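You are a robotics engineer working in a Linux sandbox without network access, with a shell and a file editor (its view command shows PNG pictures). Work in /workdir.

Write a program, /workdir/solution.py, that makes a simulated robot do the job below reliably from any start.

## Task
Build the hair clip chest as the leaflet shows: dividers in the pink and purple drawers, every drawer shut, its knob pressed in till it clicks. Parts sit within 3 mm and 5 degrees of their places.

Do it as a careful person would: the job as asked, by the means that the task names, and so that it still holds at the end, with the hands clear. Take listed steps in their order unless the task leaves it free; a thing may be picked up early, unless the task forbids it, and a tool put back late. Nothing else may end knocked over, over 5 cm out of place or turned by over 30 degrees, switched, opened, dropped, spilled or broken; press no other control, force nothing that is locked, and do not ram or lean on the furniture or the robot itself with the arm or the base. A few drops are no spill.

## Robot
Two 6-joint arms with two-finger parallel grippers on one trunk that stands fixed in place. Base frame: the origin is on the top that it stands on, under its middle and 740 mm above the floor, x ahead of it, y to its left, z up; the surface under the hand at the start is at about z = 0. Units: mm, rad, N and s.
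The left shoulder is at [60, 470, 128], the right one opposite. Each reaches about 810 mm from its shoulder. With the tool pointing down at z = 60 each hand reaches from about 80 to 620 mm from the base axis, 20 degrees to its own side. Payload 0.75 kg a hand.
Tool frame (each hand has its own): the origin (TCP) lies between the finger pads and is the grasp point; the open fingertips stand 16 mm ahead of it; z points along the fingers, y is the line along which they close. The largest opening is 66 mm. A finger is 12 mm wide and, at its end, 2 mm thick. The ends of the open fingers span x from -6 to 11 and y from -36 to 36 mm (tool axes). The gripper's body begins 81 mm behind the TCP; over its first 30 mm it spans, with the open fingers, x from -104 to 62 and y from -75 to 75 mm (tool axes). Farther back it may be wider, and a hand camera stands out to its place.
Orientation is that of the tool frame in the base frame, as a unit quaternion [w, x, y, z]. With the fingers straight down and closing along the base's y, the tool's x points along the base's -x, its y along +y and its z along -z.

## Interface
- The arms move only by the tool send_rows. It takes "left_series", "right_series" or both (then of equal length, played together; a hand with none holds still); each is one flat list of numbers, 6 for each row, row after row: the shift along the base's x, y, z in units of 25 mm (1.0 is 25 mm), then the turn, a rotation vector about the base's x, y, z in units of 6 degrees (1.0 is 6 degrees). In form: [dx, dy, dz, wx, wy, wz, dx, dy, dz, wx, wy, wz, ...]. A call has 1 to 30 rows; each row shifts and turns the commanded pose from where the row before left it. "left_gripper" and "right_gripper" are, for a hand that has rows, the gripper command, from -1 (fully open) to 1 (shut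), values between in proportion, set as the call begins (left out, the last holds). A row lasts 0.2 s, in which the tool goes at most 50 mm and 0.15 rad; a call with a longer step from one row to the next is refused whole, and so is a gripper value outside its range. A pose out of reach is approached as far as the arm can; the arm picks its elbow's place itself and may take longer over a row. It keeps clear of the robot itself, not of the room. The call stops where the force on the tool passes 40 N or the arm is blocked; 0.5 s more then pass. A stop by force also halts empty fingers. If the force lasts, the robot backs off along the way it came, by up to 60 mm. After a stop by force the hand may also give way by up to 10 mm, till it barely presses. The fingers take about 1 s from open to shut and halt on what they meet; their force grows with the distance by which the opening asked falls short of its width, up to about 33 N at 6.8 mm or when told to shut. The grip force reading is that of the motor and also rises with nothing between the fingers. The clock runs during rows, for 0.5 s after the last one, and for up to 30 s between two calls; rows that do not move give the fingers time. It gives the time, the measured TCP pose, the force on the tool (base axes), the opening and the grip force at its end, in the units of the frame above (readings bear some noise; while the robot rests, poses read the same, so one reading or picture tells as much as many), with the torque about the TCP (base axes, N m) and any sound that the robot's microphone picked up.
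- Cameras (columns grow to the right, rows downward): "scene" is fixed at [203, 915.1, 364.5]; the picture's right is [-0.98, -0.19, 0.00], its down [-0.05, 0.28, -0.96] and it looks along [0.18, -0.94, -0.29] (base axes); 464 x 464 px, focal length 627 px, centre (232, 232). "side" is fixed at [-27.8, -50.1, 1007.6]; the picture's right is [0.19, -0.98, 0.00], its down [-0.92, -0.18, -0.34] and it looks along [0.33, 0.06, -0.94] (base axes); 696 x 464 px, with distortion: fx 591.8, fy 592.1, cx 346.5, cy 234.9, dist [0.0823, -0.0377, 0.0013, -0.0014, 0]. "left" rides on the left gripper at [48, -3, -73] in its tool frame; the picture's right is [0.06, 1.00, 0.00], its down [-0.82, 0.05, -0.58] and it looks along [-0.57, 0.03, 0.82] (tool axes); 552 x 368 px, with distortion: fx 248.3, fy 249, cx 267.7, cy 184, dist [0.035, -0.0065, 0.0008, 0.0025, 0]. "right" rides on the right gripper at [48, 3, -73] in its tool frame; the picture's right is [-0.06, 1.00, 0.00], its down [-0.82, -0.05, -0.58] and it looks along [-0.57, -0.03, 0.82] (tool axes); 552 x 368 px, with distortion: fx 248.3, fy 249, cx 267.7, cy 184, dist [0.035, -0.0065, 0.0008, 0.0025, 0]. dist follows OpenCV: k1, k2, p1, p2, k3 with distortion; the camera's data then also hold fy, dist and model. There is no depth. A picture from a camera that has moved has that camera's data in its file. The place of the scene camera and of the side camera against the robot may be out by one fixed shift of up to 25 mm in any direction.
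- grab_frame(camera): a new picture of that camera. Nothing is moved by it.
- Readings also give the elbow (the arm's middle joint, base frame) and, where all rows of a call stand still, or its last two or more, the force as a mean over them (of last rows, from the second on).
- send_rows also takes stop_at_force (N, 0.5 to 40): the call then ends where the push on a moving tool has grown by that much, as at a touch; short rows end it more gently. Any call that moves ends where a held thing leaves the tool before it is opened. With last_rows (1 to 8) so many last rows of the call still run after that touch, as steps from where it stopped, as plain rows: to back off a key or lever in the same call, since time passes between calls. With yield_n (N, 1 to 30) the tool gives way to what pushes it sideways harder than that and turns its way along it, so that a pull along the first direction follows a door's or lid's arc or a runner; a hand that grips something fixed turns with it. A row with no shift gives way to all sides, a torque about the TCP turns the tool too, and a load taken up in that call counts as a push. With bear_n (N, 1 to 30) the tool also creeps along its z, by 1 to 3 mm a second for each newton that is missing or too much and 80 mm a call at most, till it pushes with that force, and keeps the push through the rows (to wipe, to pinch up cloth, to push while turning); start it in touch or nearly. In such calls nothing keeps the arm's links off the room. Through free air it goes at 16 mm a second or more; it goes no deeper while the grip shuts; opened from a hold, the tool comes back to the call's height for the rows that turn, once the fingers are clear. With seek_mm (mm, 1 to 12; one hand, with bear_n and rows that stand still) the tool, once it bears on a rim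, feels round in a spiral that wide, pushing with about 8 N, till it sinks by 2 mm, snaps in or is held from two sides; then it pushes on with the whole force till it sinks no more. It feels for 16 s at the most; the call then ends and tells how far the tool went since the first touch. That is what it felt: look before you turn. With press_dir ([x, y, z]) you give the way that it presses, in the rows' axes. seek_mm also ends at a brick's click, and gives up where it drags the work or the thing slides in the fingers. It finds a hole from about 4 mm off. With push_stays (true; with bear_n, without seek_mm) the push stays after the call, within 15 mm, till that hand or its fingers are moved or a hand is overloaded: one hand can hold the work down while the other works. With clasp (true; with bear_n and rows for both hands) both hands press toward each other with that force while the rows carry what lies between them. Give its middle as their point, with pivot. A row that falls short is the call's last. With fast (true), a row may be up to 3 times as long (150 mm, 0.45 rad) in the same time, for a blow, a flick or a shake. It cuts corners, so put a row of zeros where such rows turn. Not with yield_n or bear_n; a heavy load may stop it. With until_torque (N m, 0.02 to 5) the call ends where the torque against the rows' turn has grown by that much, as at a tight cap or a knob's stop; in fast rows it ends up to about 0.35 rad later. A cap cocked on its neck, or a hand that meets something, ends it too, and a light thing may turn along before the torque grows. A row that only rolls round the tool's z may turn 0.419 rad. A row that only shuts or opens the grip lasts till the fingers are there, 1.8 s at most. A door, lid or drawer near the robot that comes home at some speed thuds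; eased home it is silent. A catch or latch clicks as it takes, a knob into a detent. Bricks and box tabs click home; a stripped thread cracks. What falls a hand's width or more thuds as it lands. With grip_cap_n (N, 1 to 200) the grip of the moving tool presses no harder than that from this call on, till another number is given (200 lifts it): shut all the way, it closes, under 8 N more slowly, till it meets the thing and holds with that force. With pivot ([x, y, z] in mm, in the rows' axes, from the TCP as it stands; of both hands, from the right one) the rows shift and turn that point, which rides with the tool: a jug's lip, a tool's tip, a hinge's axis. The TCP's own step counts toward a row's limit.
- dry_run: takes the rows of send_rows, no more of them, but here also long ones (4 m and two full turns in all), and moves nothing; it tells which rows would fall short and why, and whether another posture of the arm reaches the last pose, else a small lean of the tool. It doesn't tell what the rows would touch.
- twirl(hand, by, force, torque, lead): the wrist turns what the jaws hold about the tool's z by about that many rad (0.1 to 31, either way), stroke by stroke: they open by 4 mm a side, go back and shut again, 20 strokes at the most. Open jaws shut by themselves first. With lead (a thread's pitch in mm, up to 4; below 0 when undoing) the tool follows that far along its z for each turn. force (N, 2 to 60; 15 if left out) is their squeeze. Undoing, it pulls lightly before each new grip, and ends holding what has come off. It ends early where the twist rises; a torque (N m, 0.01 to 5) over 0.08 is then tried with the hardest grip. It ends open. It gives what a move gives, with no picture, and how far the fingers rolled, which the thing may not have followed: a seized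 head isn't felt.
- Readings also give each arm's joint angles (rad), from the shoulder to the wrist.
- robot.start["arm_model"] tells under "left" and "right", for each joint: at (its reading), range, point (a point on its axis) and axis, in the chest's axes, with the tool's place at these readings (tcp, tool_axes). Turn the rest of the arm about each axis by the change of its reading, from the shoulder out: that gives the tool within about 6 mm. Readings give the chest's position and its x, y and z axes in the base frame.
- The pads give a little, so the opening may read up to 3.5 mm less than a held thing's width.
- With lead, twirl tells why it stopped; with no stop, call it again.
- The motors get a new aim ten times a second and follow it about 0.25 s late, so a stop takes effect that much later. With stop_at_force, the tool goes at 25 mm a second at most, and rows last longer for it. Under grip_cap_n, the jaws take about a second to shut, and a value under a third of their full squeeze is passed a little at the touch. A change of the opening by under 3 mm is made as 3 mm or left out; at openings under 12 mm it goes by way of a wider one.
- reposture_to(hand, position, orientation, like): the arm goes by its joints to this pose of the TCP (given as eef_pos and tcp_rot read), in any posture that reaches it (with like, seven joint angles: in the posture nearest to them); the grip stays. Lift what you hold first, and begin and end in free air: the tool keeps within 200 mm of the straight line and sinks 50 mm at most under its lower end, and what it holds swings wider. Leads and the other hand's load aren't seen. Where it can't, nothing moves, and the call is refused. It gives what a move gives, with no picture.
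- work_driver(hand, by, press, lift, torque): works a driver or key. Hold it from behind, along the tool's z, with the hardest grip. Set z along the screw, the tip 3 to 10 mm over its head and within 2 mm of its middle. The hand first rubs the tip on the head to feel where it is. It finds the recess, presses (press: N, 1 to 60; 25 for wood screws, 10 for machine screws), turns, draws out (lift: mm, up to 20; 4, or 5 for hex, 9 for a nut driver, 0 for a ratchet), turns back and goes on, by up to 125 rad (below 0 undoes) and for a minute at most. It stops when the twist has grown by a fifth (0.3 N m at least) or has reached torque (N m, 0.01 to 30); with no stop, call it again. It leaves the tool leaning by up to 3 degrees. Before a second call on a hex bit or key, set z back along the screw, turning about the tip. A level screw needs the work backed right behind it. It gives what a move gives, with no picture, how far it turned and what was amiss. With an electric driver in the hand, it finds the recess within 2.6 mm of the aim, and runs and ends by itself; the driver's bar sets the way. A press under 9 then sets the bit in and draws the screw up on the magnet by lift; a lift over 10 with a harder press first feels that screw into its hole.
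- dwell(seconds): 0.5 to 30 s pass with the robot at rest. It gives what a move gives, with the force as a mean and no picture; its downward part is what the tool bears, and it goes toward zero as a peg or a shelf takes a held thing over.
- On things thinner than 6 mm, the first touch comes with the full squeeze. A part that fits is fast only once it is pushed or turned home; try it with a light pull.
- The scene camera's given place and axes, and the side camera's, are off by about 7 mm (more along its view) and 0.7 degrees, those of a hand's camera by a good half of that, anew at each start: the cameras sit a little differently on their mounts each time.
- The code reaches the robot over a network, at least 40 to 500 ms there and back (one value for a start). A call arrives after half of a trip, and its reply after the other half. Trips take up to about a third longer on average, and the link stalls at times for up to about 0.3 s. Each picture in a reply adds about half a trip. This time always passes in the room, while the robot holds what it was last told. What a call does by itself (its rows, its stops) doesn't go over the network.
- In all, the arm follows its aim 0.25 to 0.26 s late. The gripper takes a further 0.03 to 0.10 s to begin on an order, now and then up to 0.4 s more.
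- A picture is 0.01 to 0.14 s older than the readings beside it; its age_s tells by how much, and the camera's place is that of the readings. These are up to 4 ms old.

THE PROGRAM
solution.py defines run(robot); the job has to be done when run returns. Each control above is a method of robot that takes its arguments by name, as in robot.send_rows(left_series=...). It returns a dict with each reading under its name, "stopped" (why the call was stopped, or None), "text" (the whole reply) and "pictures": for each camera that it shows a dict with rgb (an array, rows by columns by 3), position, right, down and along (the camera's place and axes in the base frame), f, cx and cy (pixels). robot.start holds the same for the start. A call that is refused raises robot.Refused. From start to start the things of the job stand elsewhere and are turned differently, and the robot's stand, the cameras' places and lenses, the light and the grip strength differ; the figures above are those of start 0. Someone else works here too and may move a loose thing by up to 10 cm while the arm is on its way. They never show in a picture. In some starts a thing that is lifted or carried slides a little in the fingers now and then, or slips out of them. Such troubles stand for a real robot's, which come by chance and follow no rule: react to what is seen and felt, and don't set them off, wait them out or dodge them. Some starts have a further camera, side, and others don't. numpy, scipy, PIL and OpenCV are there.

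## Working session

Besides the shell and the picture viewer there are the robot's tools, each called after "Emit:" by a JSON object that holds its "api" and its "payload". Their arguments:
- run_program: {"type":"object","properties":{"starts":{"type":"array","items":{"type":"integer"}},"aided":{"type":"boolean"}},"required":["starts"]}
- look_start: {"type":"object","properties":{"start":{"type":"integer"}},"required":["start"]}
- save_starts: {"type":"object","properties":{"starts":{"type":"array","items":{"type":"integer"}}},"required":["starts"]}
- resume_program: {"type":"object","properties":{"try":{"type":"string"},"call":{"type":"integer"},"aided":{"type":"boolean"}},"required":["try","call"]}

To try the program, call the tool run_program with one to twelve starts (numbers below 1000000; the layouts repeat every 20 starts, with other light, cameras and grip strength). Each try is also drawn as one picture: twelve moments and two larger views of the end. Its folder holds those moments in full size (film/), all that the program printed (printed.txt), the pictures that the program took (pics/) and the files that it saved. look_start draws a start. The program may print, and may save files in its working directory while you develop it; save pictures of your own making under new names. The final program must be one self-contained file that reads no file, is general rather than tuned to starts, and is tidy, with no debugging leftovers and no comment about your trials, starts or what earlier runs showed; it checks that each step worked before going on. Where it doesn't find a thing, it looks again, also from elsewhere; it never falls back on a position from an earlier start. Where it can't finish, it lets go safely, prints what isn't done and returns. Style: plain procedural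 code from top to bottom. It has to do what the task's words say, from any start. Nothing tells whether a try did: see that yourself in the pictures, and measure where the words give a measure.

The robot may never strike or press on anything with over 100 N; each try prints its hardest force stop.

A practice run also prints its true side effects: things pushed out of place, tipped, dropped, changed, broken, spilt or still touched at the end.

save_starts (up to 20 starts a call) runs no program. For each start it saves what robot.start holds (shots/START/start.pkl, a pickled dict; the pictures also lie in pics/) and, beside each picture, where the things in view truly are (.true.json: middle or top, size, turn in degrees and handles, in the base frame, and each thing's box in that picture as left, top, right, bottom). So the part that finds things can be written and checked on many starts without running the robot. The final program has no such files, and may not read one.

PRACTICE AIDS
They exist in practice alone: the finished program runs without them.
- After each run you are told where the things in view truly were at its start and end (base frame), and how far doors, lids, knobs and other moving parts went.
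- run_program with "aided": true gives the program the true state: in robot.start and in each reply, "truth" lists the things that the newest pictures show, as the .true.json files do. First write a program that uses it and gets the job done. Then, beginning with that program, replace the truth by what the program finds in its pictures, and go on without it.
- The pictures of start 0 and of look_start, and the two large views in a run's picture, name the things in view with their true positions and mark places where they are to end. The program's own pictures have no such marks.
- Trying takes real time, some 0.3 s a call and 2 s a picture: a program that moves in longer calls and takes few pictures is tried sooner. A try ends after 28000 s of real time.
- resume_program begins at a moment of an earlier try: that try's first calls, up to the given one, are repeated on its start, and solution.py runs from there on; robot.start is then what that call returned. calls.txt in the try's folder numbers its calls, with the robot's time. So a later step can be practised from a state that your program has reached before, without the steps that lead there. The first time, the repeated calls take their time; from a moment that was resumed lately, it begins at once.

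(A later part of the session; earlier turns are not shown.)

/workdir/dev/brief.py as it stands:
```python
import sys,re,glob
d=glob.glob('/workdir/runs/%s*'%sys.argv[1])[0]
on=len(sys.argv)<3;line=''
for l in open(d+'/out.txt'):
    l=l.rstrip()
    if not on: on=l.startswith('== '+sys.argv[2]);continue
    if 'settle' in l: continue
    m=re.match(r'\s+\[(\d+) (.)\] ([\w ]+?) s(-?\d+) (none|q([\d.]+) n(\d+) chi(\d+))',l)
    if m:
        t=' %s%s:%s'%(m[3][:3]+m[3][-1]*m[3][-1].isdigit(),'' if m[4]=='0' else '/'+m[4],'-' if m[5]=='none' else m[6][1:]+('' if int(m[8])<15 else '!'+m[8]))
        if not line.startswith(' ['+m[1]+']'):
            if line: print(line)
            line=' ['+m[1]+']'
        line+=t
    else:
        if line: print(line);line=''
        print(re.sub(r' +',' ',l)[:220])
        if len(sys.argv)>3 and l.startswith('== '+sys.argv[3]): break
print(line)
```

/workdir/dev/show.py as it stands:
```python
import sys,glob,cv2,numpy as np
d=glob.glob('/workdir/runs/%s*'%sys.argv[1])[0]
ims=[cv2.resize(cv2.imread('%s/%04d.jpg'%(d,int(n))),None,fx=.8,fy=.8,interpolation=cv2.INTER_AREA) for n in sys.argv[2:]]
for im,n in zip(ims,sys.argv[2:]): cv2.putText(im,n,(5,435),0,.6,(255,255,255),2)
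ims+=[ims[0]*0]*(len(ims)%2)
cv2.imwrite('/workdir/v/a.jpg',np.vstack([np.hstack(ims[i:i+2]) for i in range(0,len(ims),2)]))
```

Emit:
{"api": "run_program", "payload": {"starts": [40,48,49,50,51,53,56,57,44,47]}}

```text
start 40: the program ran to its end; ended at 690 s after 386 calls; force stops 0; side effects: none; picture: runs/037_start40/film.png
truly, at the start (base frame, mm): clip chest base middle [416.0, 27.0, 32.0], turned 11.0 degrees; chest tier middle [307.0, 385.0, 27.0], turned -90.0 degrees; chest tier middle [439.0, 385.0, 27.0], turned -90.0 degrees; chest top middle [454.0, 228.0, 22.0], turned -90.0 degrees; purple chest drawer middle [428.0, -230.0, 21.0], turned -90.0 degrees; white drawer divider middle [366.0, 283.0, 19.0], turned 0.0 degrees; purple chest drawer middle [308.0, -144.0, 21.0], turned -90.0 degrees; white drawer divider middle [366.0, 248.0, 19.0], turned 0.0 degrees; green chest drawer middle [308.0, -316.0, 21.0], turned -90.0 degrees; green chest drawer middle [428.0, -144.0, 21.0], turned -90.0 degrees; pink chest drawer middle [308.0, -230.0, 21.0], turned -90.0 degrees; white drawer divider middle [366.0, 213.0, 19.0], turned 0.0 degrees; pink chest drawer middle [428.0, -316.0, 21.0], turned -90.0 degrees; white drawer divider middle [366.0, 178.0, 19.0], turned 0.0 degrees; drawer knob middle [275.0, 270.0, 16.0], turned 90.0 degrees; drawer knob middle [275.0, 230.0, 16.0], turned 90.0 degrees
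truly, at the end (base frame, mm): clip chest base middle [347.0, -2.0, 32.0], turned -90.0 degrees; chest tier middle [347.0, -2.0, 80.0], turned -90.0 degrees; chest tier middle [347.0, -2.0, 119.0], turned -90.0 degrees; chest top middle [454.0, 228.0, 22.0], turned -90.0 degrees; purple chest drawer middle [345.0, -33.0, 39.0], turned -90.0 degrees; white drawer divider middle [366.0, 283.0, 19.0], turned 0.0 degrees; purple chest drawer middle [345.0, 30.0, 39.0], turned -90.0 degrees; white drawer divider middle [366.0, 248.0, 19.0], turned 0.0 degrees; green chest drawer middle [345.0, -34.0, 78.0], turned -90.0 degrees; green chest drawer middle [344.0, 30.0, 78.0], turned -90.0 degrees; pink chest drawer middle [332.0, -141.0, 21.0], turned -80.0 degrees; white drawer divider middle [348.0, -33.0, 40.0], turned -90.0 degrees; pink chest drawer middle [345.0, 29.0, 117.0], turned -90.0 degrees; white drawer divider middle [348.0, 29.0, 40.0], turned 90.0 degrees; drawer knob middle [275.0, 270.0, 16.0], turned 90.0 degrees; drawer knob middle [275.0, 230.0, 16.0], turned 90.0 degrees
Trouble: pink 1 is not where it was
Trouble: pink 2 is out of reach
Trouble: pink 2 is out of reach
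Trouble: pink 2 is out of reach
Trouble: pink 2 is out of reach
Trouble: pink 2 is out of reach
Not done: pink drawers, their dividers, top, knobs

start 48: the program ran to its end; ended at 994 s after 656 calls; force stops 0; side effects: none; picture: runs/037_start48/film.png
truly, at the start (base frame, mm): clip chest base middle [419.0, 45.0, 32.0], turned -6.0 degrees; chest tier middle [307.0, 385.0, 27.0], turned -90.0 degrees; chest tier middle [439.0, 385.0, 27.0], turned -90.0 degrees; chest top middle [454.0, 228.0, 22.0], turned -90.0 degrees; purple chest drawer middle [430.0, -247.0, 21.0], turned -93.0 degrees; white drawer divider middle [366.0, 283.0, 19.0], turned 0.0 degrees; purple chest drawer middle [314.0, -155.0, 21.0], turned -93.0 degrees; white drawer divider middle [366.0, 248.0, 19.0], turned 0.0 degrees; green chest drawer middle [306.0, -327.0, 21.0], turned -93.0 degrees; green chest drawer middle [434.0, -161.0, 21.0], turned -93.0 degrees; pink chest drawer middle [310.0, -241.0, 21.0], turned -93.0 degrees; white drawer divider middle [366.0, 213.0, 19.0], turned 0.0 degrees; pink chest drawer middle [426.0, -333.0, 21.0], turned -93.0 degrees; white drawer divider middle [366.0, 178.0, 19.0], turned 0.0 degrees; drawer knob middle [275.0, 270.0, 16.0], turned 90.0 degrees; drawer knob middle [275.0, 230.0, 16.0], turned 90.0 degrees
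truly, at the end (base frame, mm): clip chest base middle [338.0, 2.0, 32.0], turned 91.0 degrees; chest tier middle [307.0, 385.0, 27.0], turned -90.0 degrees; chest tier middle [439.0, 385.0, 27.0], turned -90.0 degrees; chest top middle [454.0, 228.0, 22.0], turned -90.0 degrees; purple chest drawer middle [430.0, -247.0, 21.0], turned -93.0 degrees; white drawer divider middle [366.0, 283.0, 19.0], turned 0.0 degrees; purple chest drawer middle [314.0, -152.0, 21.0], turned -93.0 degrees; white drawer divider middle [366.0, 248.0, 19.0], turned 0.0 degrees; green chest drawer middle [306.0, -327.0, 21.0], turned -93.0 degrees; green chest drawer middle [434.0, -161.0, 21.0], turned -93.0 degrees; pink chest drawer middle [310.0, -241.0, 21.0], turned -93.0 degrees; white drawer divider middle [366.0, 213.0, 19.0], turned 0.0 degrees; pink chest drawer middle [426.0, -333.0, 21.0], turned -93.0 degrees; white drawer divider middle [366.0, 178.0, 19.0], turned 0.0 degrees; drawer knob middle [275.0, 270.0, 16.0], turned 90.0 degrees; drawer knob middle [275.0, 230.0, 16.0], turned 90.0 degrees
Trouble: purple 1 does not go in
Trouble: purple 1 does not go in
Trouble: purple 1 does not go in
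Trouble: purple 1 does not go in
Trouble: purple 1 does not go in
Not done: purple drawers, their dividers, first tier, green drawers, second tier, pink drawers, their dividers, top, knobs

start 49: the program ran to its end; ended at 2729 s after 1468 calls; force stops 1, the hardest at 41 N; side effects: none; picture: runs/037_start49/film.png
truly, at the start (base frame, mm): clip chest base middle [368.0, 22.0, 32.0], turned 36.0 degrees; chest tier middle [305.0, 405.0, 27.0], turned -1.0 degrees; chest tier middle [439.0, 385.0, 27.0], turned -90.0 degrees; chest top middle [454.0, 228.0, 22.0], turned -90.0 degrees; purple chest drawer middle [422.0, -247.0, 21.0], turned -85.0 degrees; white drawer divider middle [366.0, 283.0, 19.0], turned 0.0 degrees; purple chest drawer middle [295.0, -171.0, 21.0], turned -85.0 degrees; white drawer divider middle [366.0, 248.0, 19.0], turned 0.0 degrees; green chest drawer middle [309.0, -343.0, 21.0], turned -85.0 degrees; green chest drawer middle [414.0, -161.0, 21.0], turned -85.0 degrees; pink chest drawer middle [302.0, -257.0, 21.0], turned -85.0 degrees; white drawer divider middle [366.0, 213.0, 19.0], turned 0.0 degrees; pink chest drawer middle [429.0, -332.0, 21.0], turned -85.0 degrees; white drawer divider middle [366.0, 178.0, 19.0], turned 0.0 degrees; drawer knob middle [321.0, 314.0, 12.0], turned 32.0 degrees; drawer knob middle [289.0, 320.0, 12.0], turned 68.0 degrees
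truly, at the end (base frame, mm): clip chest base middle [351.0, -6.0, 32.0], turned -81.0 degrees; chest tier middle [351.0, -5.0, 80.0], turned -81.0 degrees; chest tier middle [351.0, -5.0, 119.0], turned -81.0 degrees; chest top middle [352.0, -5.0, 153.0], turned 99.0 degrees; purple chest drawer middle [353.0, -37.0, 39.0], turned -81.0 degrees; white drawer divider middle [358.0, -36.0, 118.0], turned 99.0 degrees; purple chest drawer middle [344.0, 25.0, 39.0], turned -81.0 degrees; white drawer divider middle [347.0, 27.0, 118.0], turned 99.0 degrees; green chest drawer middle [354.0, -37.0, 78.0], turned -81.0 degrees; green chest drawer middle [344.0, 25.0, 78.0], turned -81.0 degrees; pink chest drawer middle [344.0, 26.0, 117.0], turned -81.0 degrees; white drawer divider middle [357.0, -37.0, 40.0], turned 99.0 degrees; pink chest drawer middle [354.0, -36.0, 117.0], turned -81.0 degrees; white drawer divider middle [347.0, 26.0, 40.0], turned -81.0 degrees; drawer knob middle [303.0, -44.0, 117.0], turned 99.0 degrees; drawer knob middle [113.0, -156.0, 10.0], turned -34.0 degrees
Trouble: knob 5 does not click
Trouble: knob 5 does not click
Trouble: stopped in row 8 (left hand): the force on the tool passed its limit at 41 N (the readings are from after the stop); the commanded pose is now the measured one
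Trouble: stopped in row 3 (left hand): the held thing left the tool; the commanded pose is now the measured one
Trouble: no loose knob part is to be seen
Trouble: no loose knob part is to be seen
Trouble: no loose knob part is to be seen
Trouble: no loose knob part is to be seen
Trouble: the arm fell short
Not done: knobs

start 50: the program ran to its end; ended at 1787 s after 844 calls; force stops 0; side effects: none; picture: runs/037_start50/film.png
truly, at the start (base frame, mm): clip chest base middle [390.0, -69.0, 32.0], turned -167.0 degrees; chest tier middle [307.0, 285.0, 27.0], turned -90.0 degrees; chest tier middle [439.0, 285.0, 27.0], turned -90.0 degrees; chest top middle [454.0, 128.0, 22.0], turned -90.0 degrees; purple chest drawer middle [439.0, -347.0, 21.0], turned -90.0 degrees; white drawer divider middle [366.0, 183.0, 19.0], turned 0.0 degrees; purple chest drawer middle [319.0, -261.0, 21.0], turned -90.0 degrees; white drawer divider middle [366.0, 148.0, 19.0], turned 0.0 degrees; green chest drawer middle [318.0, -433.0, 21.0], turned -90.0 degrees; green chest drawer middle [439.0, -261.0, 21.0], turned -90.0 degrees; pink chest drawer middle [319.0, -347.0, 21.0], turned -90.0 degrees; white drawer divider middle [366.0, 113.0, 19.0], turned 0.0 degrees; pink chest drawer middle [438.0, -433.0, 21.0], turned -90.0 degrees; white drawer divider middle [366.0, 78.0, 19.0], turned 0.0 degrees; drawer knob middle [275.0, 170.0, 16.0], turned 90.0 degrees; drawer knob middle [275.0, 130.0, 16.0], turned 90.0 degrees
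truly, at the end (base frame, mm): clip chest base middle [332.0, -70.0, 32.0], turned -111.0 degrees; chest tier middle [332.0, -70.0, 80.0], turned -111.0 degrees; chest tier middle [332.0, -70.0, 119.0], turned -111.0 degrees; chest top middle [332.0, -70.0, 153.0], turned -111.0 degrees; purple chest drawer middle [318.0, -98.0, 39.0], turned -111.0 degrees; white drawer divider middle [321.0, -99.0, 118.0], turned 68.0 degrees; purple chest drawer middle [341.0, -39.0, 39.0], turned -111.0 degrees; white drawer divider middle [344.0, -41.0, 118.0], turned 69.0 degrees; green chest drawer middle [318.0, -98.0, 78.0], turned -111.0 degrees; green chest drawer middle [341.0, -40.0, 78.0], turned -111.0 degrees; pink chest drawer middle [341.0, -39.0, 117.0], turned -111.0 degrees; white drawer divider middle [321.0, -99.0, 40.0], turned 69.0 degrees; pink chest drawer middle [318.0, -98.0, 117.0], turned -112.0 degrees; white drawer divider middle [344.0, -41.0, 40.0], turned 69.0 degrees; drawer knob middle [270.0, -79.0, 117.0], turned 68.0 degrees; drawer knob middle [270.0, -80.0, 78.0], turned 69.0 degrees
Trouble: divider 1 can't be lined up
Trouble: divider 3 can't be lined up

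start 51: the program ran to its end; ended at 1436 s after 805 calls; force stops 0; side effects: none; picture: runs/037_start51/film.png
truly, at the start (base frame, mm): clip chest base middle [338.0, 28.0, 32.0], turned -96.0 degrees; chest tier middle [257.0, 385.0, 27.0], turned -90.0 degrees; chest tier middle [389.0, 385.0, 27.0], turned -90.0 degrees; chest top middle [404.0, 228.0, 22.0], turned -90.0 degrees; purple chest drawer middle [381.0, -268.0, 21.0], turned -87.0 degrees; white drawer divider middle [316.0, 283.0, 19.0], turned 0.0 degrees; purple chest drawer middle [256.0, -188.0, 21.0], turned -87.0 degrees; white drawer divider middle [316.0, 248.0, 19.0], turned 0.0 degrees; green chest drawer middle [266.0, -360.0, 21.0], turned -87.0 degrees; green chest drawer middle [376.0, -182.0, 21.0], turned -87.0 degrees; pink chest drawer middle [261.0, -274.0, 21.0], turned -87.0 degrees; white drawer divider middle [316.0, 213.0, 19.0], turned 0.0 degrees; pink chest drawer middle [385.0, -353.0, 21.0], turned -87.0 degrees; white drawer divider middle [316.0, 178.0, 19.0], turned 0.0 degrees; drawer knob middle [225.0, 270.0, 16.0], turned 90.0 degrees; drawer knob middle [225.0, 230.0, 16.0], turned 90.0 degrees
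truly, at the end (base frame, mm): clip chest base middle [346.0, -4.0, 32.0], turned -90.0 degrees; chest tier middle [347.0, -3.0, 119.0], turned -90.0 degrees; chest tier middle [346.0, -4.0, 80.0], turned -90.0 degrees; chest top middle [347.0, -3.0, 153.0], turned 90.0 degrees; purple chest drawer middle [344.0, -36.0, 39.0], turned -90.0 degrees; white drawer divider middle [348.0, -34.0, 118.0], turned 90.0 degrees; purple chest drawer middle [344.0, 28.0, 39.0], turned -90.0 degrees; white drawer divider middle [347.0, 28.0, 118.0], turned 90.0 degrees; green chest drawer middle [344.0, -35.0, 78.0], turned -90.0 degrees; green chest drawer middle [344.0, 28.0, 78.0], turned -90.0 degrees; pink chest drawer middle [345.0, 28.0, 117.0], turned -90.0 degrees; white drawer divider middle [347.0, -35.0, 40.0], turned -90.0 degrees; pink chest drawer middle [344.0, -35.0, 117.0], turned -90.0 degrees; white drawer divider middle [346.0, 27.0, 40.0], turned -90.0 degrees; drawer knob middle [293.0, 28.0, 117.0], turned 90.0 degrees; drawer knob middle [292.0, 27.0, 78.0], turned 90.0 degrees

start 53: the program ran to its end; ended at 1491 s after 726 calls; force stops 0; side effects: none; picture: runs/037_start53/film.png
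truly, at the start (base frame, mm): clip chest base middle [372.0, 16.0, 32.0], turned 148.0 degrees; chest tier middle [307.0, 385.0, 27.0], turned -90.0 degrees; chest tier middle [439.0, 385.0, 27.0], turned -90.0 degrees; chest top middle [454.0, 228.0, 22.0], turned -90.0 degrees; purple chest drawer middle [423.0, -262.0, 21.0], turned -91.0 degrees; white drawer divider middle [366.0, 283.0, 19.0], turned 0.0 degrees; purple chest drawer middle [305.0, -173.0, 21.0], turned -91.0 degrees; white drawer divider middle [366.0, 248.0, 19.0], turned 0.0 degrees; green chest drawer middle [301.0, -345.0, 21.0], turned -91.0 degrees; green chest drawer middle [425.0, -176.0, 21.0], turned -91.0 degrees; pink chest drawer middle [303.0, -259.0, 21.0], turned -91.0 degrees; white drawer divider middle [366.0, 213.0, 19.0], turned 0.0 degrees; pink chest drawer middle [421.0, -348.0, 21.0], turned -91.0 degrees; white drawer divider middle [366.0, 178.0, 19.0], turned 0.0 degrees; drawer knob middle [275.0, 270.0, 16.0], turned 90.0 degrees; drawer knob middle [275.0, 230.0, 16.0], turned 90.0 degrees
truly, at the end (base frame, mm): clip chest base middle [341.0, -1.0, 32.0], turned -89.0 degrees; chest tier middle [341.0, -1.0, 80.0], turned -89.0 degrees; chest tier middle [341.0, -1.0, 119.0], turned -89.0 degrees; chest top middle [341.0, 0.0, 153.0], turned 91.0 degrees; purple chest drawer middle [339.0, -32.0, 39.0], turned -90.0 degrees; white drawer divider middle [341.0, -31.0, 118.0], turned -89.0 degrees; purple chest drawer middle [338.0, 30.0, 39.0], turned -89.0 degrees; white drawer divider middle [341.0, 31.0, 118.0], turned 91.0 degrees; green chest drawer middle [339.0, -32.0, 78.0], turned -89.0 degrees; green chest drawer middle [338.0, 31.0, 78.0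], turned -89.0 degrees; pink chest drawer middle [338.0, 31.0, 117.0], turned -88.0 degrees; white drawer divider middle [342.0, -32.0, 40.0], turned 90.0 degrees; pink chest drawer middle [338.0, -32.0, 117.0], turned -89.0 degrees; white drawer divider middle [341.0, 31.0, 40.0], turned 91.0 degrees; drawer knob middle [287.0, -33.0, 117.0], turned 91.0 degrees; drawer knob middle [287.0, -33.0, 78.0], turned -89.0 degrees
Trouble: divider 4 can't be lined up

start 56: the program ran to its end; ended at 2092 s after 1169 calls; force stops 0; side effects: none; picture: runs/037_start56/film.png
truly, at the start (base frame, mm): clip chest base middle [407.0, 51.0, 32.0], turned -2.0 degrees; chest tier middle [307.0, 385.0, 27.0], turned -90.0 degrees; chest tier middle [439.0, 385.0, 27.0], turned -90.0 degrees; chest top middle [454.0, 228.0, 22.0], turned -90.0 degrees; purple chest drawer middle [432.0, -260.0, 21.0], turned -91.0 degrees; white drawer divider middle [366.0, 283.0, 19.0], turned 0.0 degrees; purple chest drawer middle [313.0, -173.0, 21.0], turned -91.0 degrees; white drawer divider middle [366.0, 248.0, 19.0], turned 0.0 degrees; green chest drawer middle [311.0, -345.0, 21.0], turned -91.0 degrees; green chest drawer middle [433.0, -174.0, 21.0], turned -91.0 degrees; pink chest drawer middle [312.0, -259.0, 21.0], turned -91.0 degrees; white drawer divider middle [366.0, 213.0, 19.0], turned 0.0 degrees; pink chest drawer middle [431.0, -346.0, 21.0], turned -91.0 degrees; white drawer divider middle [366.0, 178.0, 19.0], turned 0.0 degrees; drawer knob middle [275.0, 270.0, 16.0], turned 90.0 degrees; drawer knob middle [275.0, 230.0, 16.0], turned 90.0 degrees
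truly, at the end (base frame, mm): clip chest base middle [340.0, -1.0, 32.0], turned -89.0 degrees; chest tier middle [340.0, -1.0, 80.0], turned -89.0 degrees; chest tier middle [340.0, 0.0, 119.0], turned -89.0 degrees; chest top middle [341.0, 0.0, 153.0], turned 91.0 degrees; purple chest drawer middle [338.0, -32.0, 39.0], turned -89.0 degrees; purple chest drawer middle [336.0, 30.0, 39.0], turned -88.0 degrees; green chest drawer middle [338.0, -33.0, 78.0], turned -88.0 degrees; green chest drawer middle [337.0, 31.0, 78.0], turned -88.0 degrees; pink chest drawer middle [337.0, 31.0, 117.0], turned -88.0 degrees; white drawer divider middle [341.0, -32.0, 40.0], turned 91.0 degrees; pink chest drawer middle [339.0, -32.0, 117.0], turned -88.0 degrees; white drawer divider middle [339.0, 31.0, 40.0], turned 92.0 degrees; drawer knob middle [285.0, 29.0, 78.0], turned 92.0 degrees; drawer knob middle [284.0, 28.0, 39.0], turned 92.0 degrees; drawer knob middle [285.0, 30.0, 117.0], turned 91.0 degrees; drawer knob middle [287.0, -33.0, 117.0], turned 92.0 degrees
Trouble: knob 1 does not click
Trouble: knob 1 does not click

start 57: the program ran to its end; ended at 1390 s after 751 calls; force stops 0; side effects: none; picture: runs/037_start57/film.png
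truly, at the start (base frame, mm): clip chest base middle [402.0, -74.0, 32.0], turned -100.0 degrees; chest tier middle [307.0, 285.0, 27.0], turned -90.0 degrees; chest tier middle [439.0, 285.0, 27.0], turned -90.0 degrees; chest top middle [454.0, 128.0, 22.0], turned -90.0 degrees; purple chest drawer middle [430.0, -373.0, 21.0], turned -89.0 degrees; white drawer divider middle [366.0, 183.0, 19.0], turned 0.0 degrees; purple chest drawer middle [308.0, -290.0, 21.0], turned -89.0 degrees; white drawer divider middle [366.0, 148.0, 19.0], turned 0.0 degrees; green chest drawer middle [312.0, -461.0, 21.0], turned -89.0 degrees; green chest drawer middle [428.0, -287.0, 21.0], turned -89.0 degrees; pink chest drawer middle [310.0, -376.0, 21.0], turned -89.0 degrees; white drawer divider middle [366.0, 113.0, 19.0], turned 0.0 degrees; pink chest drawer middle [432.0, -459.0, 21.0], turned -89.0 degrees; white drawer divider middle [366.0, 78.0, 19.0], turned 0.0 degrees; drawer knob middle [275.0, 170.0, 16.0], turned 90.0 degrees; drawer knob middle [275.0, 130.0, 16.0], turned 90.0 degrees
truly, at the end (base frame, mm): clip chest base middle [326.0, -72.0, 32.0], turned -111.0 degrees; chest tier middle [326.0, -73.0, 80.0], turned -111.0 degrees; chest tier middle [325.0, -73.0, 119.0], turned -111.0 degrees; chest top middle [325.0, -73.0, 153.0], turned -111.0 degrees; purple chest drawer middle [313.0, -101.0, 39.0], turned -111.0 degrees; white drawer divider middle [314.0, -102.0, 118.0], turned 69.0 degrees; purple chest drawer middle [335.0, -42.0, 39.0], turned -111.0 degrees; white drawer divider middle [337.0, -43.0, 118.0], turned 69.0 degrees; green chest drawer middle [312.0, -101.0, 78.0], turned -111.0 degrees; green chest drawer middle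 [335.0, -42.0, 78.0], turned -111.0 degrees; pink chest drawer middle [334.0, -42.0, 117.0], turned -111.0 degrees; white drawer divider middle [315.0, -102.0, 40.0], turned 69.0 degrees; pink chest drawer middle [311.0, -101.0, 117.0], turned -111.0 degrees; white drawer divider middle [338.0, -43.0, 40.0], turned 69.0 degrees; drawer knob middle [263.0, -82.0, 117.0], turned -111.0 degrees; drawer knob middle [263.0, -82.0, 78.0], turned 69.0 degrees
Trouble: base is not where it was

start 44: the program ran to its end; ended at 1547 s after 791 calls; force stops 0; side effects: none; picture: runs/037_start44/film.png
truly, at the start (base frame, mm): clip chest base middle [401.0, 36.0, 32.0], turned -166.0 degrees; chest tier middle [307.0, 385.0, 27.0], turned -90.0 degrees; chest tier middle [439.0, 385.0, 27.0], turned -90.0 degrees; chest top middle [454.0, 228.0, 22.0], turned -90.0 degrees; purple chest drawer middle [435.0, -258.0, 21.0], turned -88.0 degrees; white drawer divider middle [366.0, 283.0, 19.0], turned 0.0 degrees; purple chest drawer middle [313.0, -176.0, 21.0], turned -88.0 degrees; white drawer divider middle [366.0, 248.0, 19.0], turned 0.0 degrees; green chest drawer middle [318.0, -348.0, 21.0], turned -88.0 degrees; green chest drawer middle [432.0, -172.0, 21.0], turned -88.0 degrees; pink chest drawer middle [315.0, -262.0, 21.0], turned -88.0 degrees; white drawer divider middle [366.0, 213.0, 19.0], turned 0.0 degrees; pink chest drawer middle [438.0, -344.0, 21.0], turned -88.0 degrees; white drawer divider middle [366.0, 178.0, 19.0], turned 0.0 degrees; drawer knob middle [275.0, 270.0, 16.0], turned 90.0 degrees; drawer knob middle [275.0, 230.0, 16.0], turned 90.0 degrees
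truly, at the end (base frame, mm): clip chest base middle [341.0, 1.0, 32.0], turned -90.0 degrees; chest tier middle [341.0, 2.0, 80.0], turned -90.0 degrees; chest tier middle [341.0, 2.0, 119.0], turned -89.0 degrees; chest top middle [341.0, 2.0, 153.0], turned 91.0 degrees; purple chest drawer middle [339.0, -30.0, 39.0], turned -90.0 degrees; purple chest drawer middle [337.0, 33.0, 39.0], turned -90.0 degrees; green chest drawer middle [339.0, -30.0, 78.0], turned -90.0 degrees; green chest drawer middle [339.0, 33.0, 78.0], turned -90.0 degrees; pink chest drawer middle [339.0, 34.0, 117.0], turned -89.0 degrees; white drawer divider middle [342.0, -30.0, 40.0], turned -90.0 degrees; pink chest drawer middle [339.0, -30.0, 117.0], turned -90.0 degrees; white drawer divider middle [340.0, 34.0, 40.0], turned 91.0 degrees; drawer knob middle [287.0, -30.0, 117.0], turned -90.0 degrees; drawer knob middle [287.0, -30.0, 78.0], turned -90.0 degrees; drawer knob middle [287.0, -30.0, 39.0], turned 90.0 degrees; drawer knob middle [287.0, 33.0, 117.0], turned 91.0 degrees

start 47: the program ran to its end; ended at 1265 s after 677 calls; force stops 0; side effects: none; picture: runs/037_start47/film.png
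truly, at the start (base frame, mm): clip chest base middle [382.0, 32.0, 32.0], turned -167.0 degrees; chest tier middle [307.0, 385.0, 27.0], turned -90.0 degrees; chest tier middle [439.0, 385.0, 27.0], turned -90.0 degrees; chest top middle [454.0, 228.0, 22.0], turned -90.0 degrees; purple chest drawer middle [421.0, -236.0, 21.0], turned -91.0 degrees; white drawer divider middle [366.0, 283.0, 19.0], turned 0.0 degrees; purple chest drawer middle [303.0, -148.0, 21.0], turned -91.0 degrees; white drawer divider middle [366.0, 248.0, 19.0], turned 0.0 degrees; green chest drawer middle [300.0, -320.0, 21.0], turned -91.0 degrees; green chest drawer middle [423.0, -150.0, 21.0], turned -91.0 degrees; pink chest drawer middle [301.0, -234.0, 21.0], turned -91.0 degrees; white drawer divider middle [366.0, 213.0, 19.0], turned 0.0 degrees; pink chest drawer middle [420.0, -322.0, 21.0], turned -91.0 degrees; white drawer divider middle [366.0, 178.0, 19.0], turned 0.0 degrees; drawer knob middle [275.0, 270.0, 16.0], turned 90.0 degrees; drawer knob middle [275.0, 230.0, 16.0], turned 90.0 degrees
truly, at the end (base frame, mm): clip chest base middle [348.0, 1.0, 32.0], turned -90.0 degrees; chest tier middle [348.0, 1.0, 80.0], turned -90.0 degrees; chest tier middle [349.0, 1.0, 119.0], turned -90.0 degrees; chest top middle [349.0, 2.0, 153.0], turned 90.0 degrees; purple chest drawer middle [346.0, -30.0, 39.0], turned -90.0 degrees; purple chest drawer middle [346.0, 33.0, 39.0], turned -90.0 degrees; white drawer divider middle [349.0, 32.0, 118.0], turned 90.0 degrees; green chest drawer middle [346.0, -30.0, 78.0], turned -90.0 degrees; green chest drawer middle [346.0, 33.0, 78.0], turned -90.0 degrees; pink chest drawer middle [346.0, 33.0, 117.0], turned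 -90.0 degrees; white drawer divider middle [349.0, -30.0, 40.0], turned 90.0 degrees; pink chest drawer middle [346.0, -30.0, 117.0], turned -90.0 degrees; white drawer divider middle [348.0, 33.0, 40.0], turned 90.0 degrees; drawer knob middle [294.0, -30.0, 117.0], turned -90.0 degrees; drawer knob middle [294.0, -30.0, 78.0], turned -90.0 degrees; drawer knob middle [294.0, -30.0, 39.0], turned -90.0 degrees
```

```bash
cd /workdir; for s in 40 48 49 50 51 53 56 57 44 47; do echo $s $(grep -c "snap" runs/037_start$s/out.txt) $(grep -c "thud" runs/037_start$s/out.txt); done; python3 dev/brief.py 037_start48 | head -50
```

```text
40 0 0
48 0 0
49 5 1
50 6 0
51 6 0
53 6 0
56 6 0
57 6 0
44 6 0
47 6 0
 [6] tie1/-1:.95 tie2/-1:.91 top/-1:.75!243 top/-1:.69!165 div1/-1:.92 kno1/-1:.94 kno2/-1:.95 kno3/-1:.95 kno4/-1:.98 kno5/-1:.96 kno6/-1:.93
 [8] tie1:.94 top/-1:.97 div2/-1:.95 div3/-1:.94 div4/-1:.93
 [10] pur1/-1:.91!15 bas/-1:.69
 [13] pur1:.87 gre1/-1:.77 gre2/-1:.70 pin1/-1:.86
 [15] pur1:.79 gre1:.72 gre2:.83 pin1:.85 pur2/-1:.79
 [17] pur1:.79 gre2:.85 pin1:.86 pin2/-1:.74
== 0 survey None at call 17 t=46 cpu=14
 [22] bas/-1:.90
 [26] bas/-1:.93
 [30] bas/-1:.68
 [32] bas/-1:.73
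 [35] bas:.64
 [38] bas:.73!36
 moved base 4
 [41] bas:.75
 pick miss base [-0. -0.56 -0.13 -0.04 -0.1 -0.41]
 base [ 0.11 0.62 -6.21] 1 left
 [58] bas:.65
 base end [ 0.34 -2.99 0.25] [343.01 -0.34 0.25] -90.0467388242948
== 1 place_base None at call 58 t=144 cpu=24
 [62] pur1/-1:.91
 [64] pur1:.88
 [66] pur1:.85
 pick miss purple 1 [-0.03 -0.45 0.7 -0.18 -0.07 -0.08]
 [72] pur1:.59 pur1/3:.59 pur1/9:.59 bas:.80
 [74] bas:.77!20 pur1:.61 pur1/3:.61 pur1/9:.61
 before [ 0.04 -2.23 0. ] [ 0.11 0.07 -0.21] [0. 0. 0.]
 pressed [-1.02 -0.83 -0.84]
 [79] bas:.73 pur1:.66
 before [ 0.24 -2.33 0.02] [-0.22 -0.09 -0.34] [0. 0. 0.]
 pressed [-0.88 -0.59 0.59]
 [86] bas:.73 pur1:.66
 before [-0.96 -2.09 2.23] [0.04 0.13 0.09] [0.7 0. 0. ]
 pressed [-2.08 -0.2 -1.7 ]
 [94] bas:.68 pur1:.67
 before [-1.01 -3.88 -0.32] [-0.06 0.07 0.17] [-0.7 0. 0. ]
 pressed [-1.84 -0.39 -0.43]
 [102] bas:.70 pur1:.66
 before [ 0.21 -2.58 1.01] [-0.1 -0.14 0.13] [0. 0. 0.7]
 pressed [-0.99 -0.1 0.26]
 [109] bas:.78 pur1:.66
 before [-0.1 -2.34 -0.5 ] [ 0.02 0.05 -0.14] [ 0. 0. -0.7]
 pressed [-0.57 -0.15 -1.46]
 [117] bas:.70 pur1:.67
 before [ 0.91 -2.44 0.51] [-0.11 -0.23 -0.34] [0.7 0. 0.7]
 pressed [-0.74 0.24 0.41]
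 [125] bas:.70 pur1:.66
 before [-1.4 -3.86 0.12] [ 0.09 -0.02 0.04] [-0.7 0. -0.7]
 pressed [-2.26 0.12 -0.54]
 [133] bas:.76 pur1:.66Exception ignored on flushing sys.stdout:
BrokenPipeError: [Errno 32] Broken pipe
```

```bash
cd /workdir && grep -n "^==" runs/037_start40/out.txt | tail -3; python3 dev/brief.py 037_start40 17 | head -60
```

```text
361:== 18 put_drawer pink 1 at call 336 t=609 cpu=39
370:== 19 shut_drawer None at call 343 t=623 cpu=40
383:== 21 clear_hands None at call 386 t=690 cpu=44
 [301] pin1/-1:.94 pin2/-1:.83
 [303] pin1:.87
 [305] pin1:.00 pin1/3:.01!680 pin1/9:.76!32926
 [307] pin1:.00 pin1/3:.00 pin1/9:.79!28112
TROUBLE pink 1 is not where it was
 [313] pin1/-1:.94
 [315] pin1:.82
 [317] pin1:.78
 pick miss pink 1 [-0.63 0.17 0.06 -0.29 -0.03 -0.09]
 [326] pin1:.79 tie2:.85
 [328] tie2:.84 pin1:.79
 before [ 0.24 -2.11 -0.48] [ 0.08 0.07 -0.07] [0. 0. 0.]
 pressed [0.13 6.96 3.3 ]
 slid [ 1.08 -0.29 2.03] [-0.1 0.24 -0.15]
== 18 put_drawer pink 1 at call 336 t=609 cpu=39
 [337] tie2:.85 pin1:.82 pin1/3:.82
 home [-1.56 -0.18 -3.8 -0.01 0. -0.01]
 [343] tie2:.78 pin1:.89 pin1/3:.89
 end [ 0.01 0.41 -0.45] [ 0.04 -0.01 0.09]
== 19 shut_drawer None at call 343 t=623 cpu=40
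 [349] top:.96
 [354] pin2/-1:.95
 [356] pin2/-1:.96
TROUBLE pink 2 is out of reach
 [362] pin2/-1:.95
TROUBLE pink 2 is out of reach
 [368] pin2/-1:.96
TROUBLE pink 2 is out of reach
 [375] pin2/-1:.95
TROUBLE pink 2 is out of reach
 [381] pin2/-1:.94
TROUBLE pink 2 is out of reach
== 21 clear_hands None at call 386 t=690 cpu=44
```

```bash
cd /workdir && python3 dev/show.py 037_start48 10 22 26 30 32 35 41 58 72 && cp v/a.jpg v/b.jpg && python3 dev/show.py 037_start40 301 305 313 354
```

```text
(no output)
```

View /workdir/v/b.jpg

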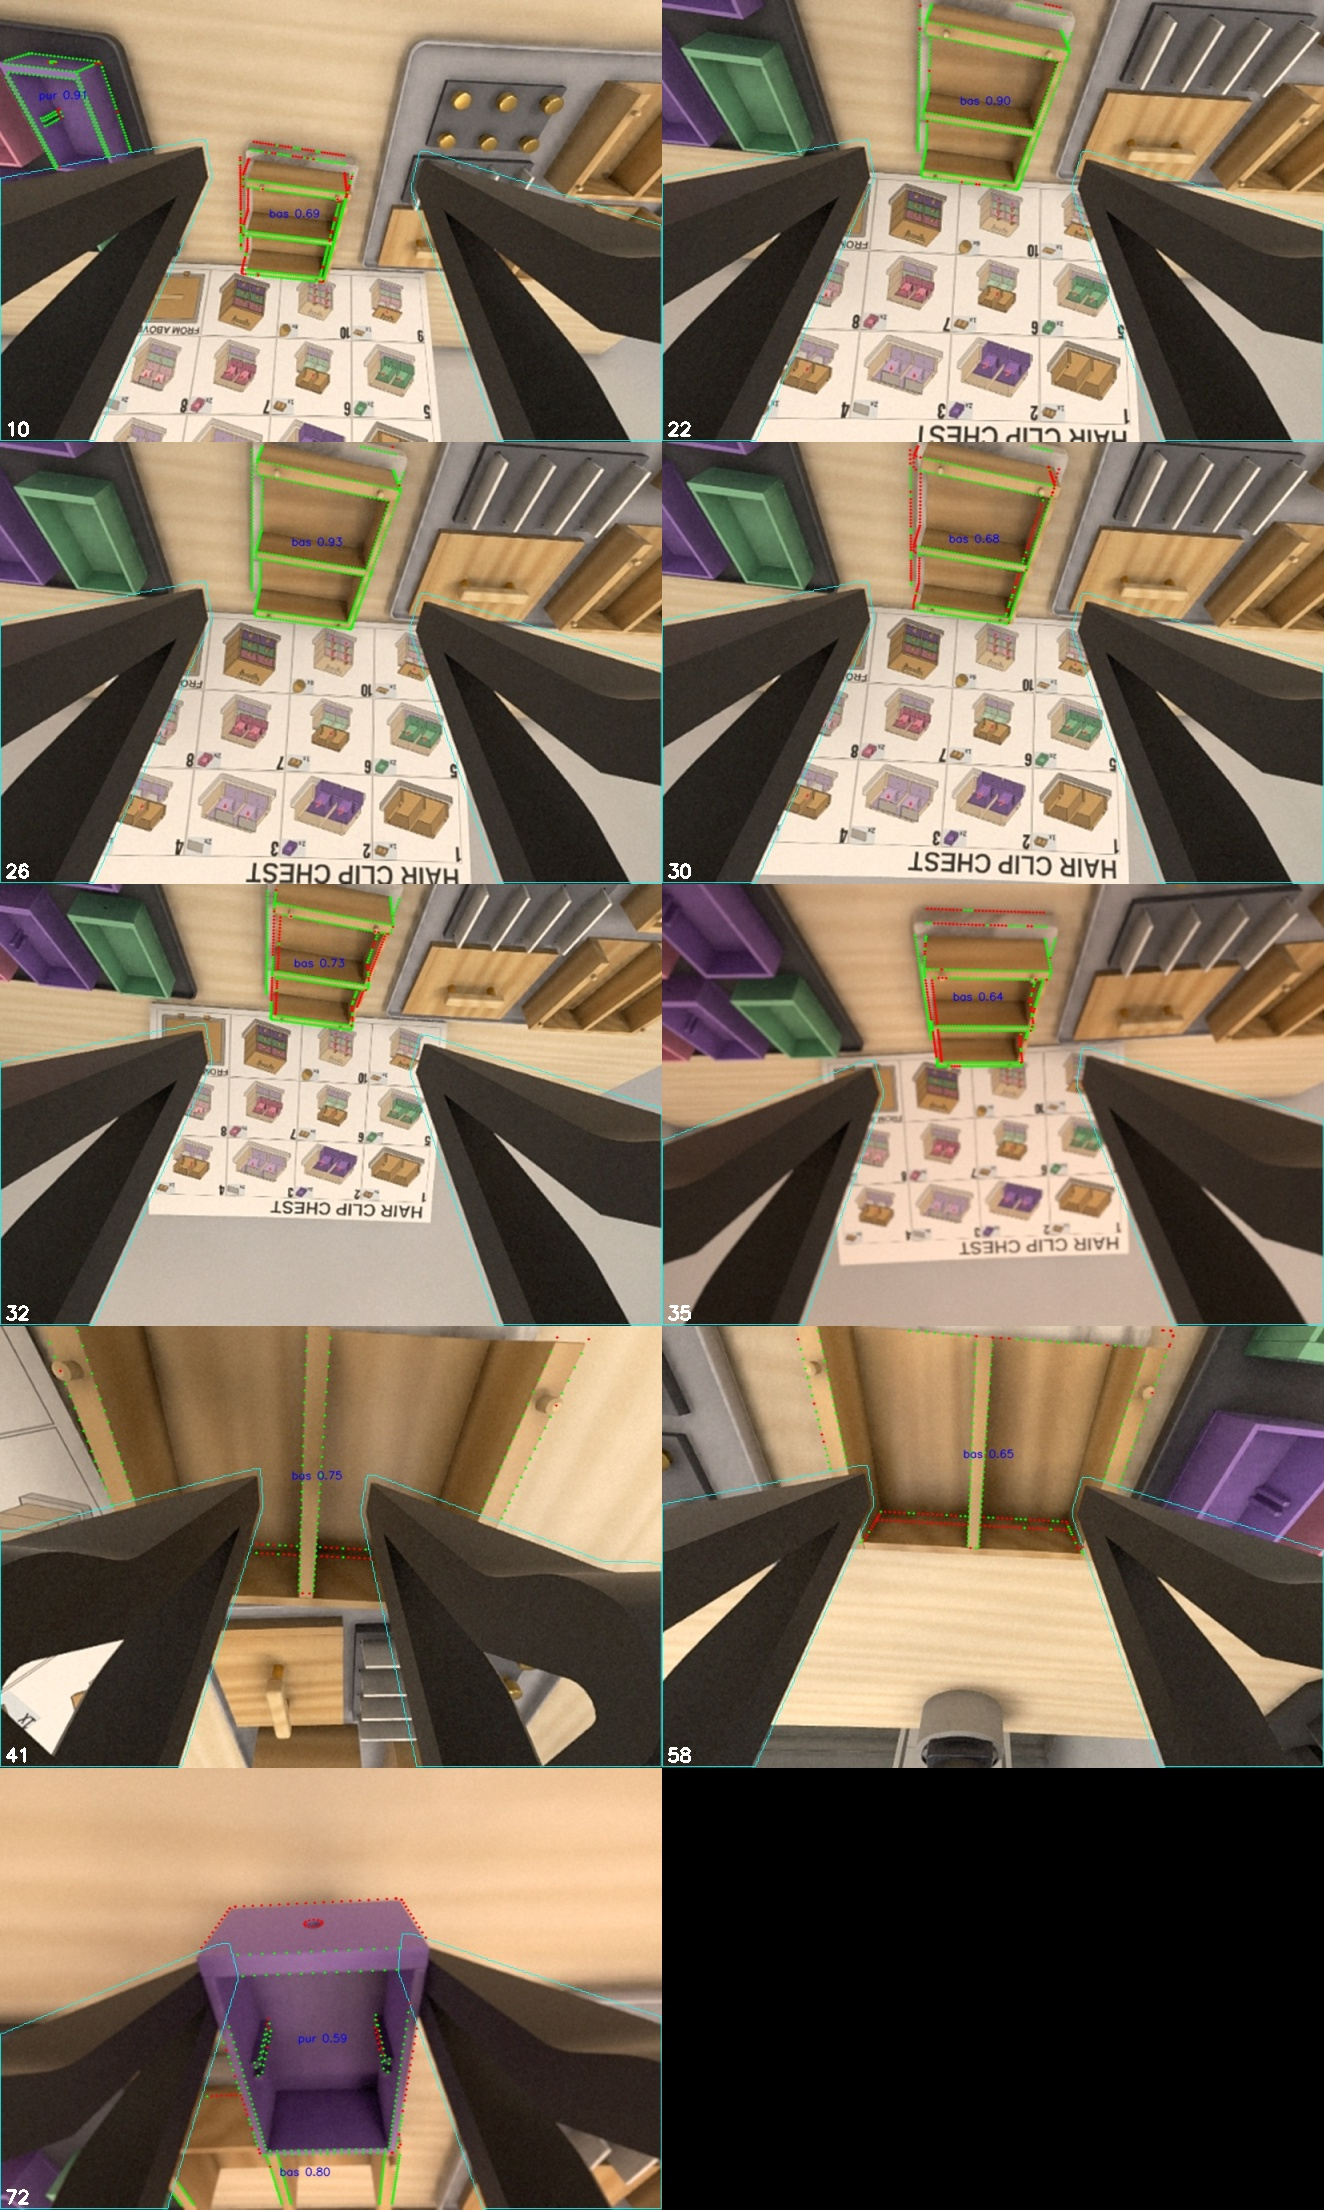

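View /workdir/v/a.jpg

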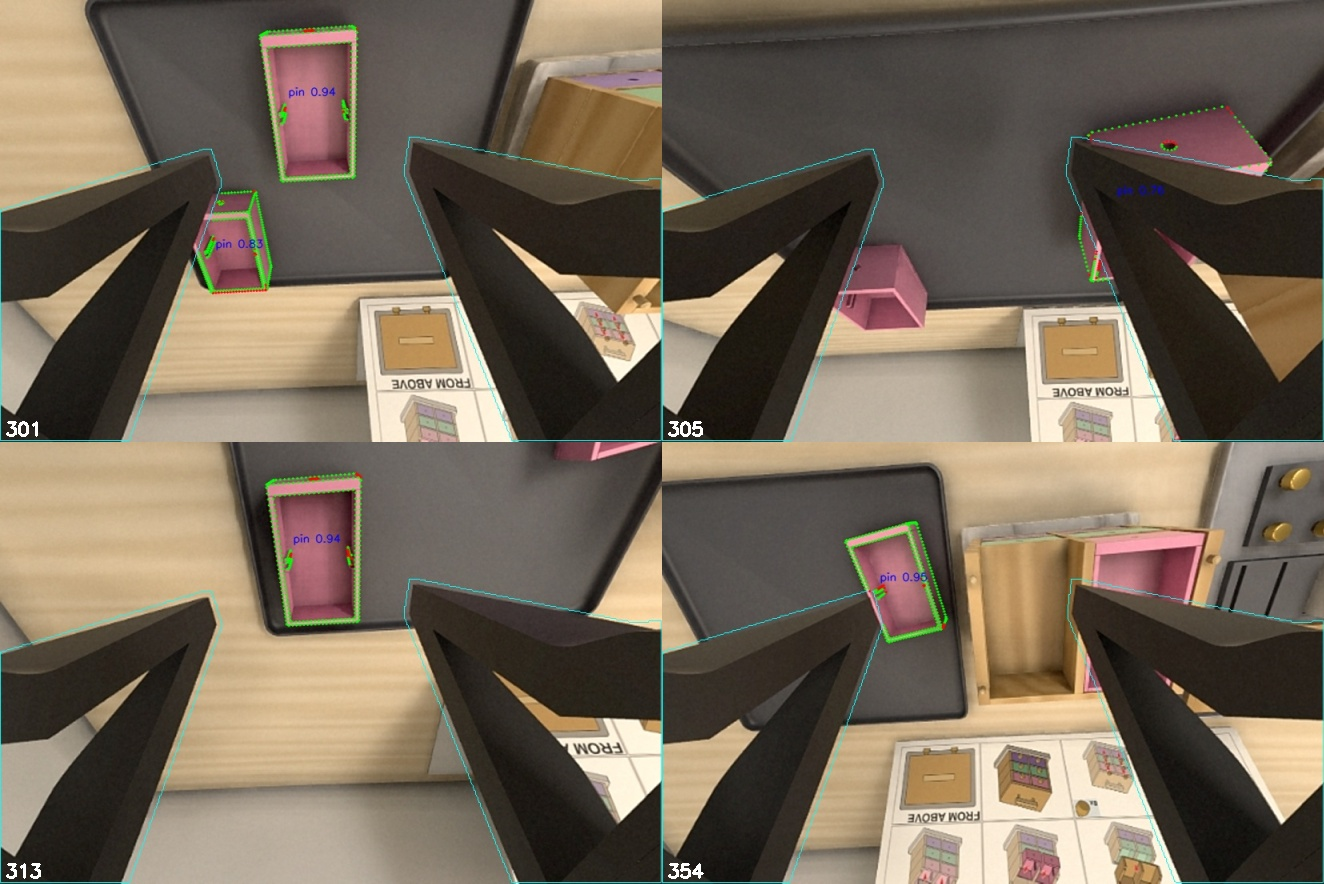

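```bash
cd /workdir && grep -n "^==\|TROUBLE\|STOP" runs/037_start49/out.txt | sed -n '26,70p' | cut -c1-170; grep "^== 1 \|^== 2 " runs/037_start49/out.txt; python3 dev/brief.py 037_start49 25 27 | head -120
```

```text
463:== 25 seat_divider None at call 430 t=836 cpu=44
486:== 26 put_on top at call 459 t=893 cpu=46
490:== 27 check_on None at call 462 t=898 cpu=46
536:== 28 put_knob knob 2 at call 509 t=987 cpu=49
540:== 29 check_knob None at call 512 t=992 cpu=49
569:== 30 put_knob knob 6 at call 542 t=1054 cpu=52
573:== 31 check_knob None at call 545 t=1058 cpu=52
644:== 32 put_knob knob 4 at call 605 t=1158 cpu=55
648:== 33 check_knob None at call 608 t=1163 cpu=56
676:== 34 put_knob knob 1 at call 638 t=1220 cpu=58
680:== 35 check_knob None at call 641 t=1224 cpu=58
1001:TROUBLE knob 5 does not click
1274:TROUBLE knob 5 does not click
1275:  STOP 1083 stopped in row 8 (left hand): the force on the tool passed its limit at 41 N (the readings are from after the stop); the commanded pose is now the measur
1315:  STOP 1112 stopped in row 3 (left hand): the held thing left the tool; the commanded pose is now the measured one
1316:TROUBLE stopped in row 3 (left hand): the held thing left the tool; the commanded pose is now the measured one
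1356:== 36 put_knob knob 3 at call 1146 t=2011 cpu=80
1360:== 37 check_knob None at call 1149 t=2016 cpu=80
1367:TROUBLE no loose knob part is to be seen
1376:TROUBLE no loose knob part is to be seen
1385:TROUBLE no loose knob part is to be seen
1394:TROUBLE no loose knob part is to be seen
1399:TROUBLE the arm fell short
1400:== 39 clear_hands None at call 1468 t=2729 cpu=136
== 1 place_base None at call 44 t=111 cpu=19
== 2 put_drawer purple 1 at call 70 t=163 cpu=21
 [433] top/-1:.95
 [435] top:.98
 [438] top:.98
 pick miss top [-0.31 -0.12 -0.02 -0.11 -0.24 -0.26]
 [445] tie2:.70
 [448] top:.98
 [449] tie2:.67 top:.77
 [451] tie2:.69 top:.85
 before [-0.13 -0.06 2.13] [ 0.22 -0.06 0.04] [0. 0. 0.]
 pressed [ 0.5 -0. -0.98]
 borne [-1.76 -0.25 -6.56]
 [458] tie2:.74!16 top:.71!36
 moved top 0.5
 home [-0.68 -0.02 -0.86] [ 0.1 -0.18 0.14] -0.5841829513802227
== 26 put_on top at call 459 t=893 cpu=46
 [461] tie2:.81 top:.75
 end [-0.18 -0.11 -0.57] -0.2678884729769982
== 27 check_on None at call 462 t=898 cpu=46
```

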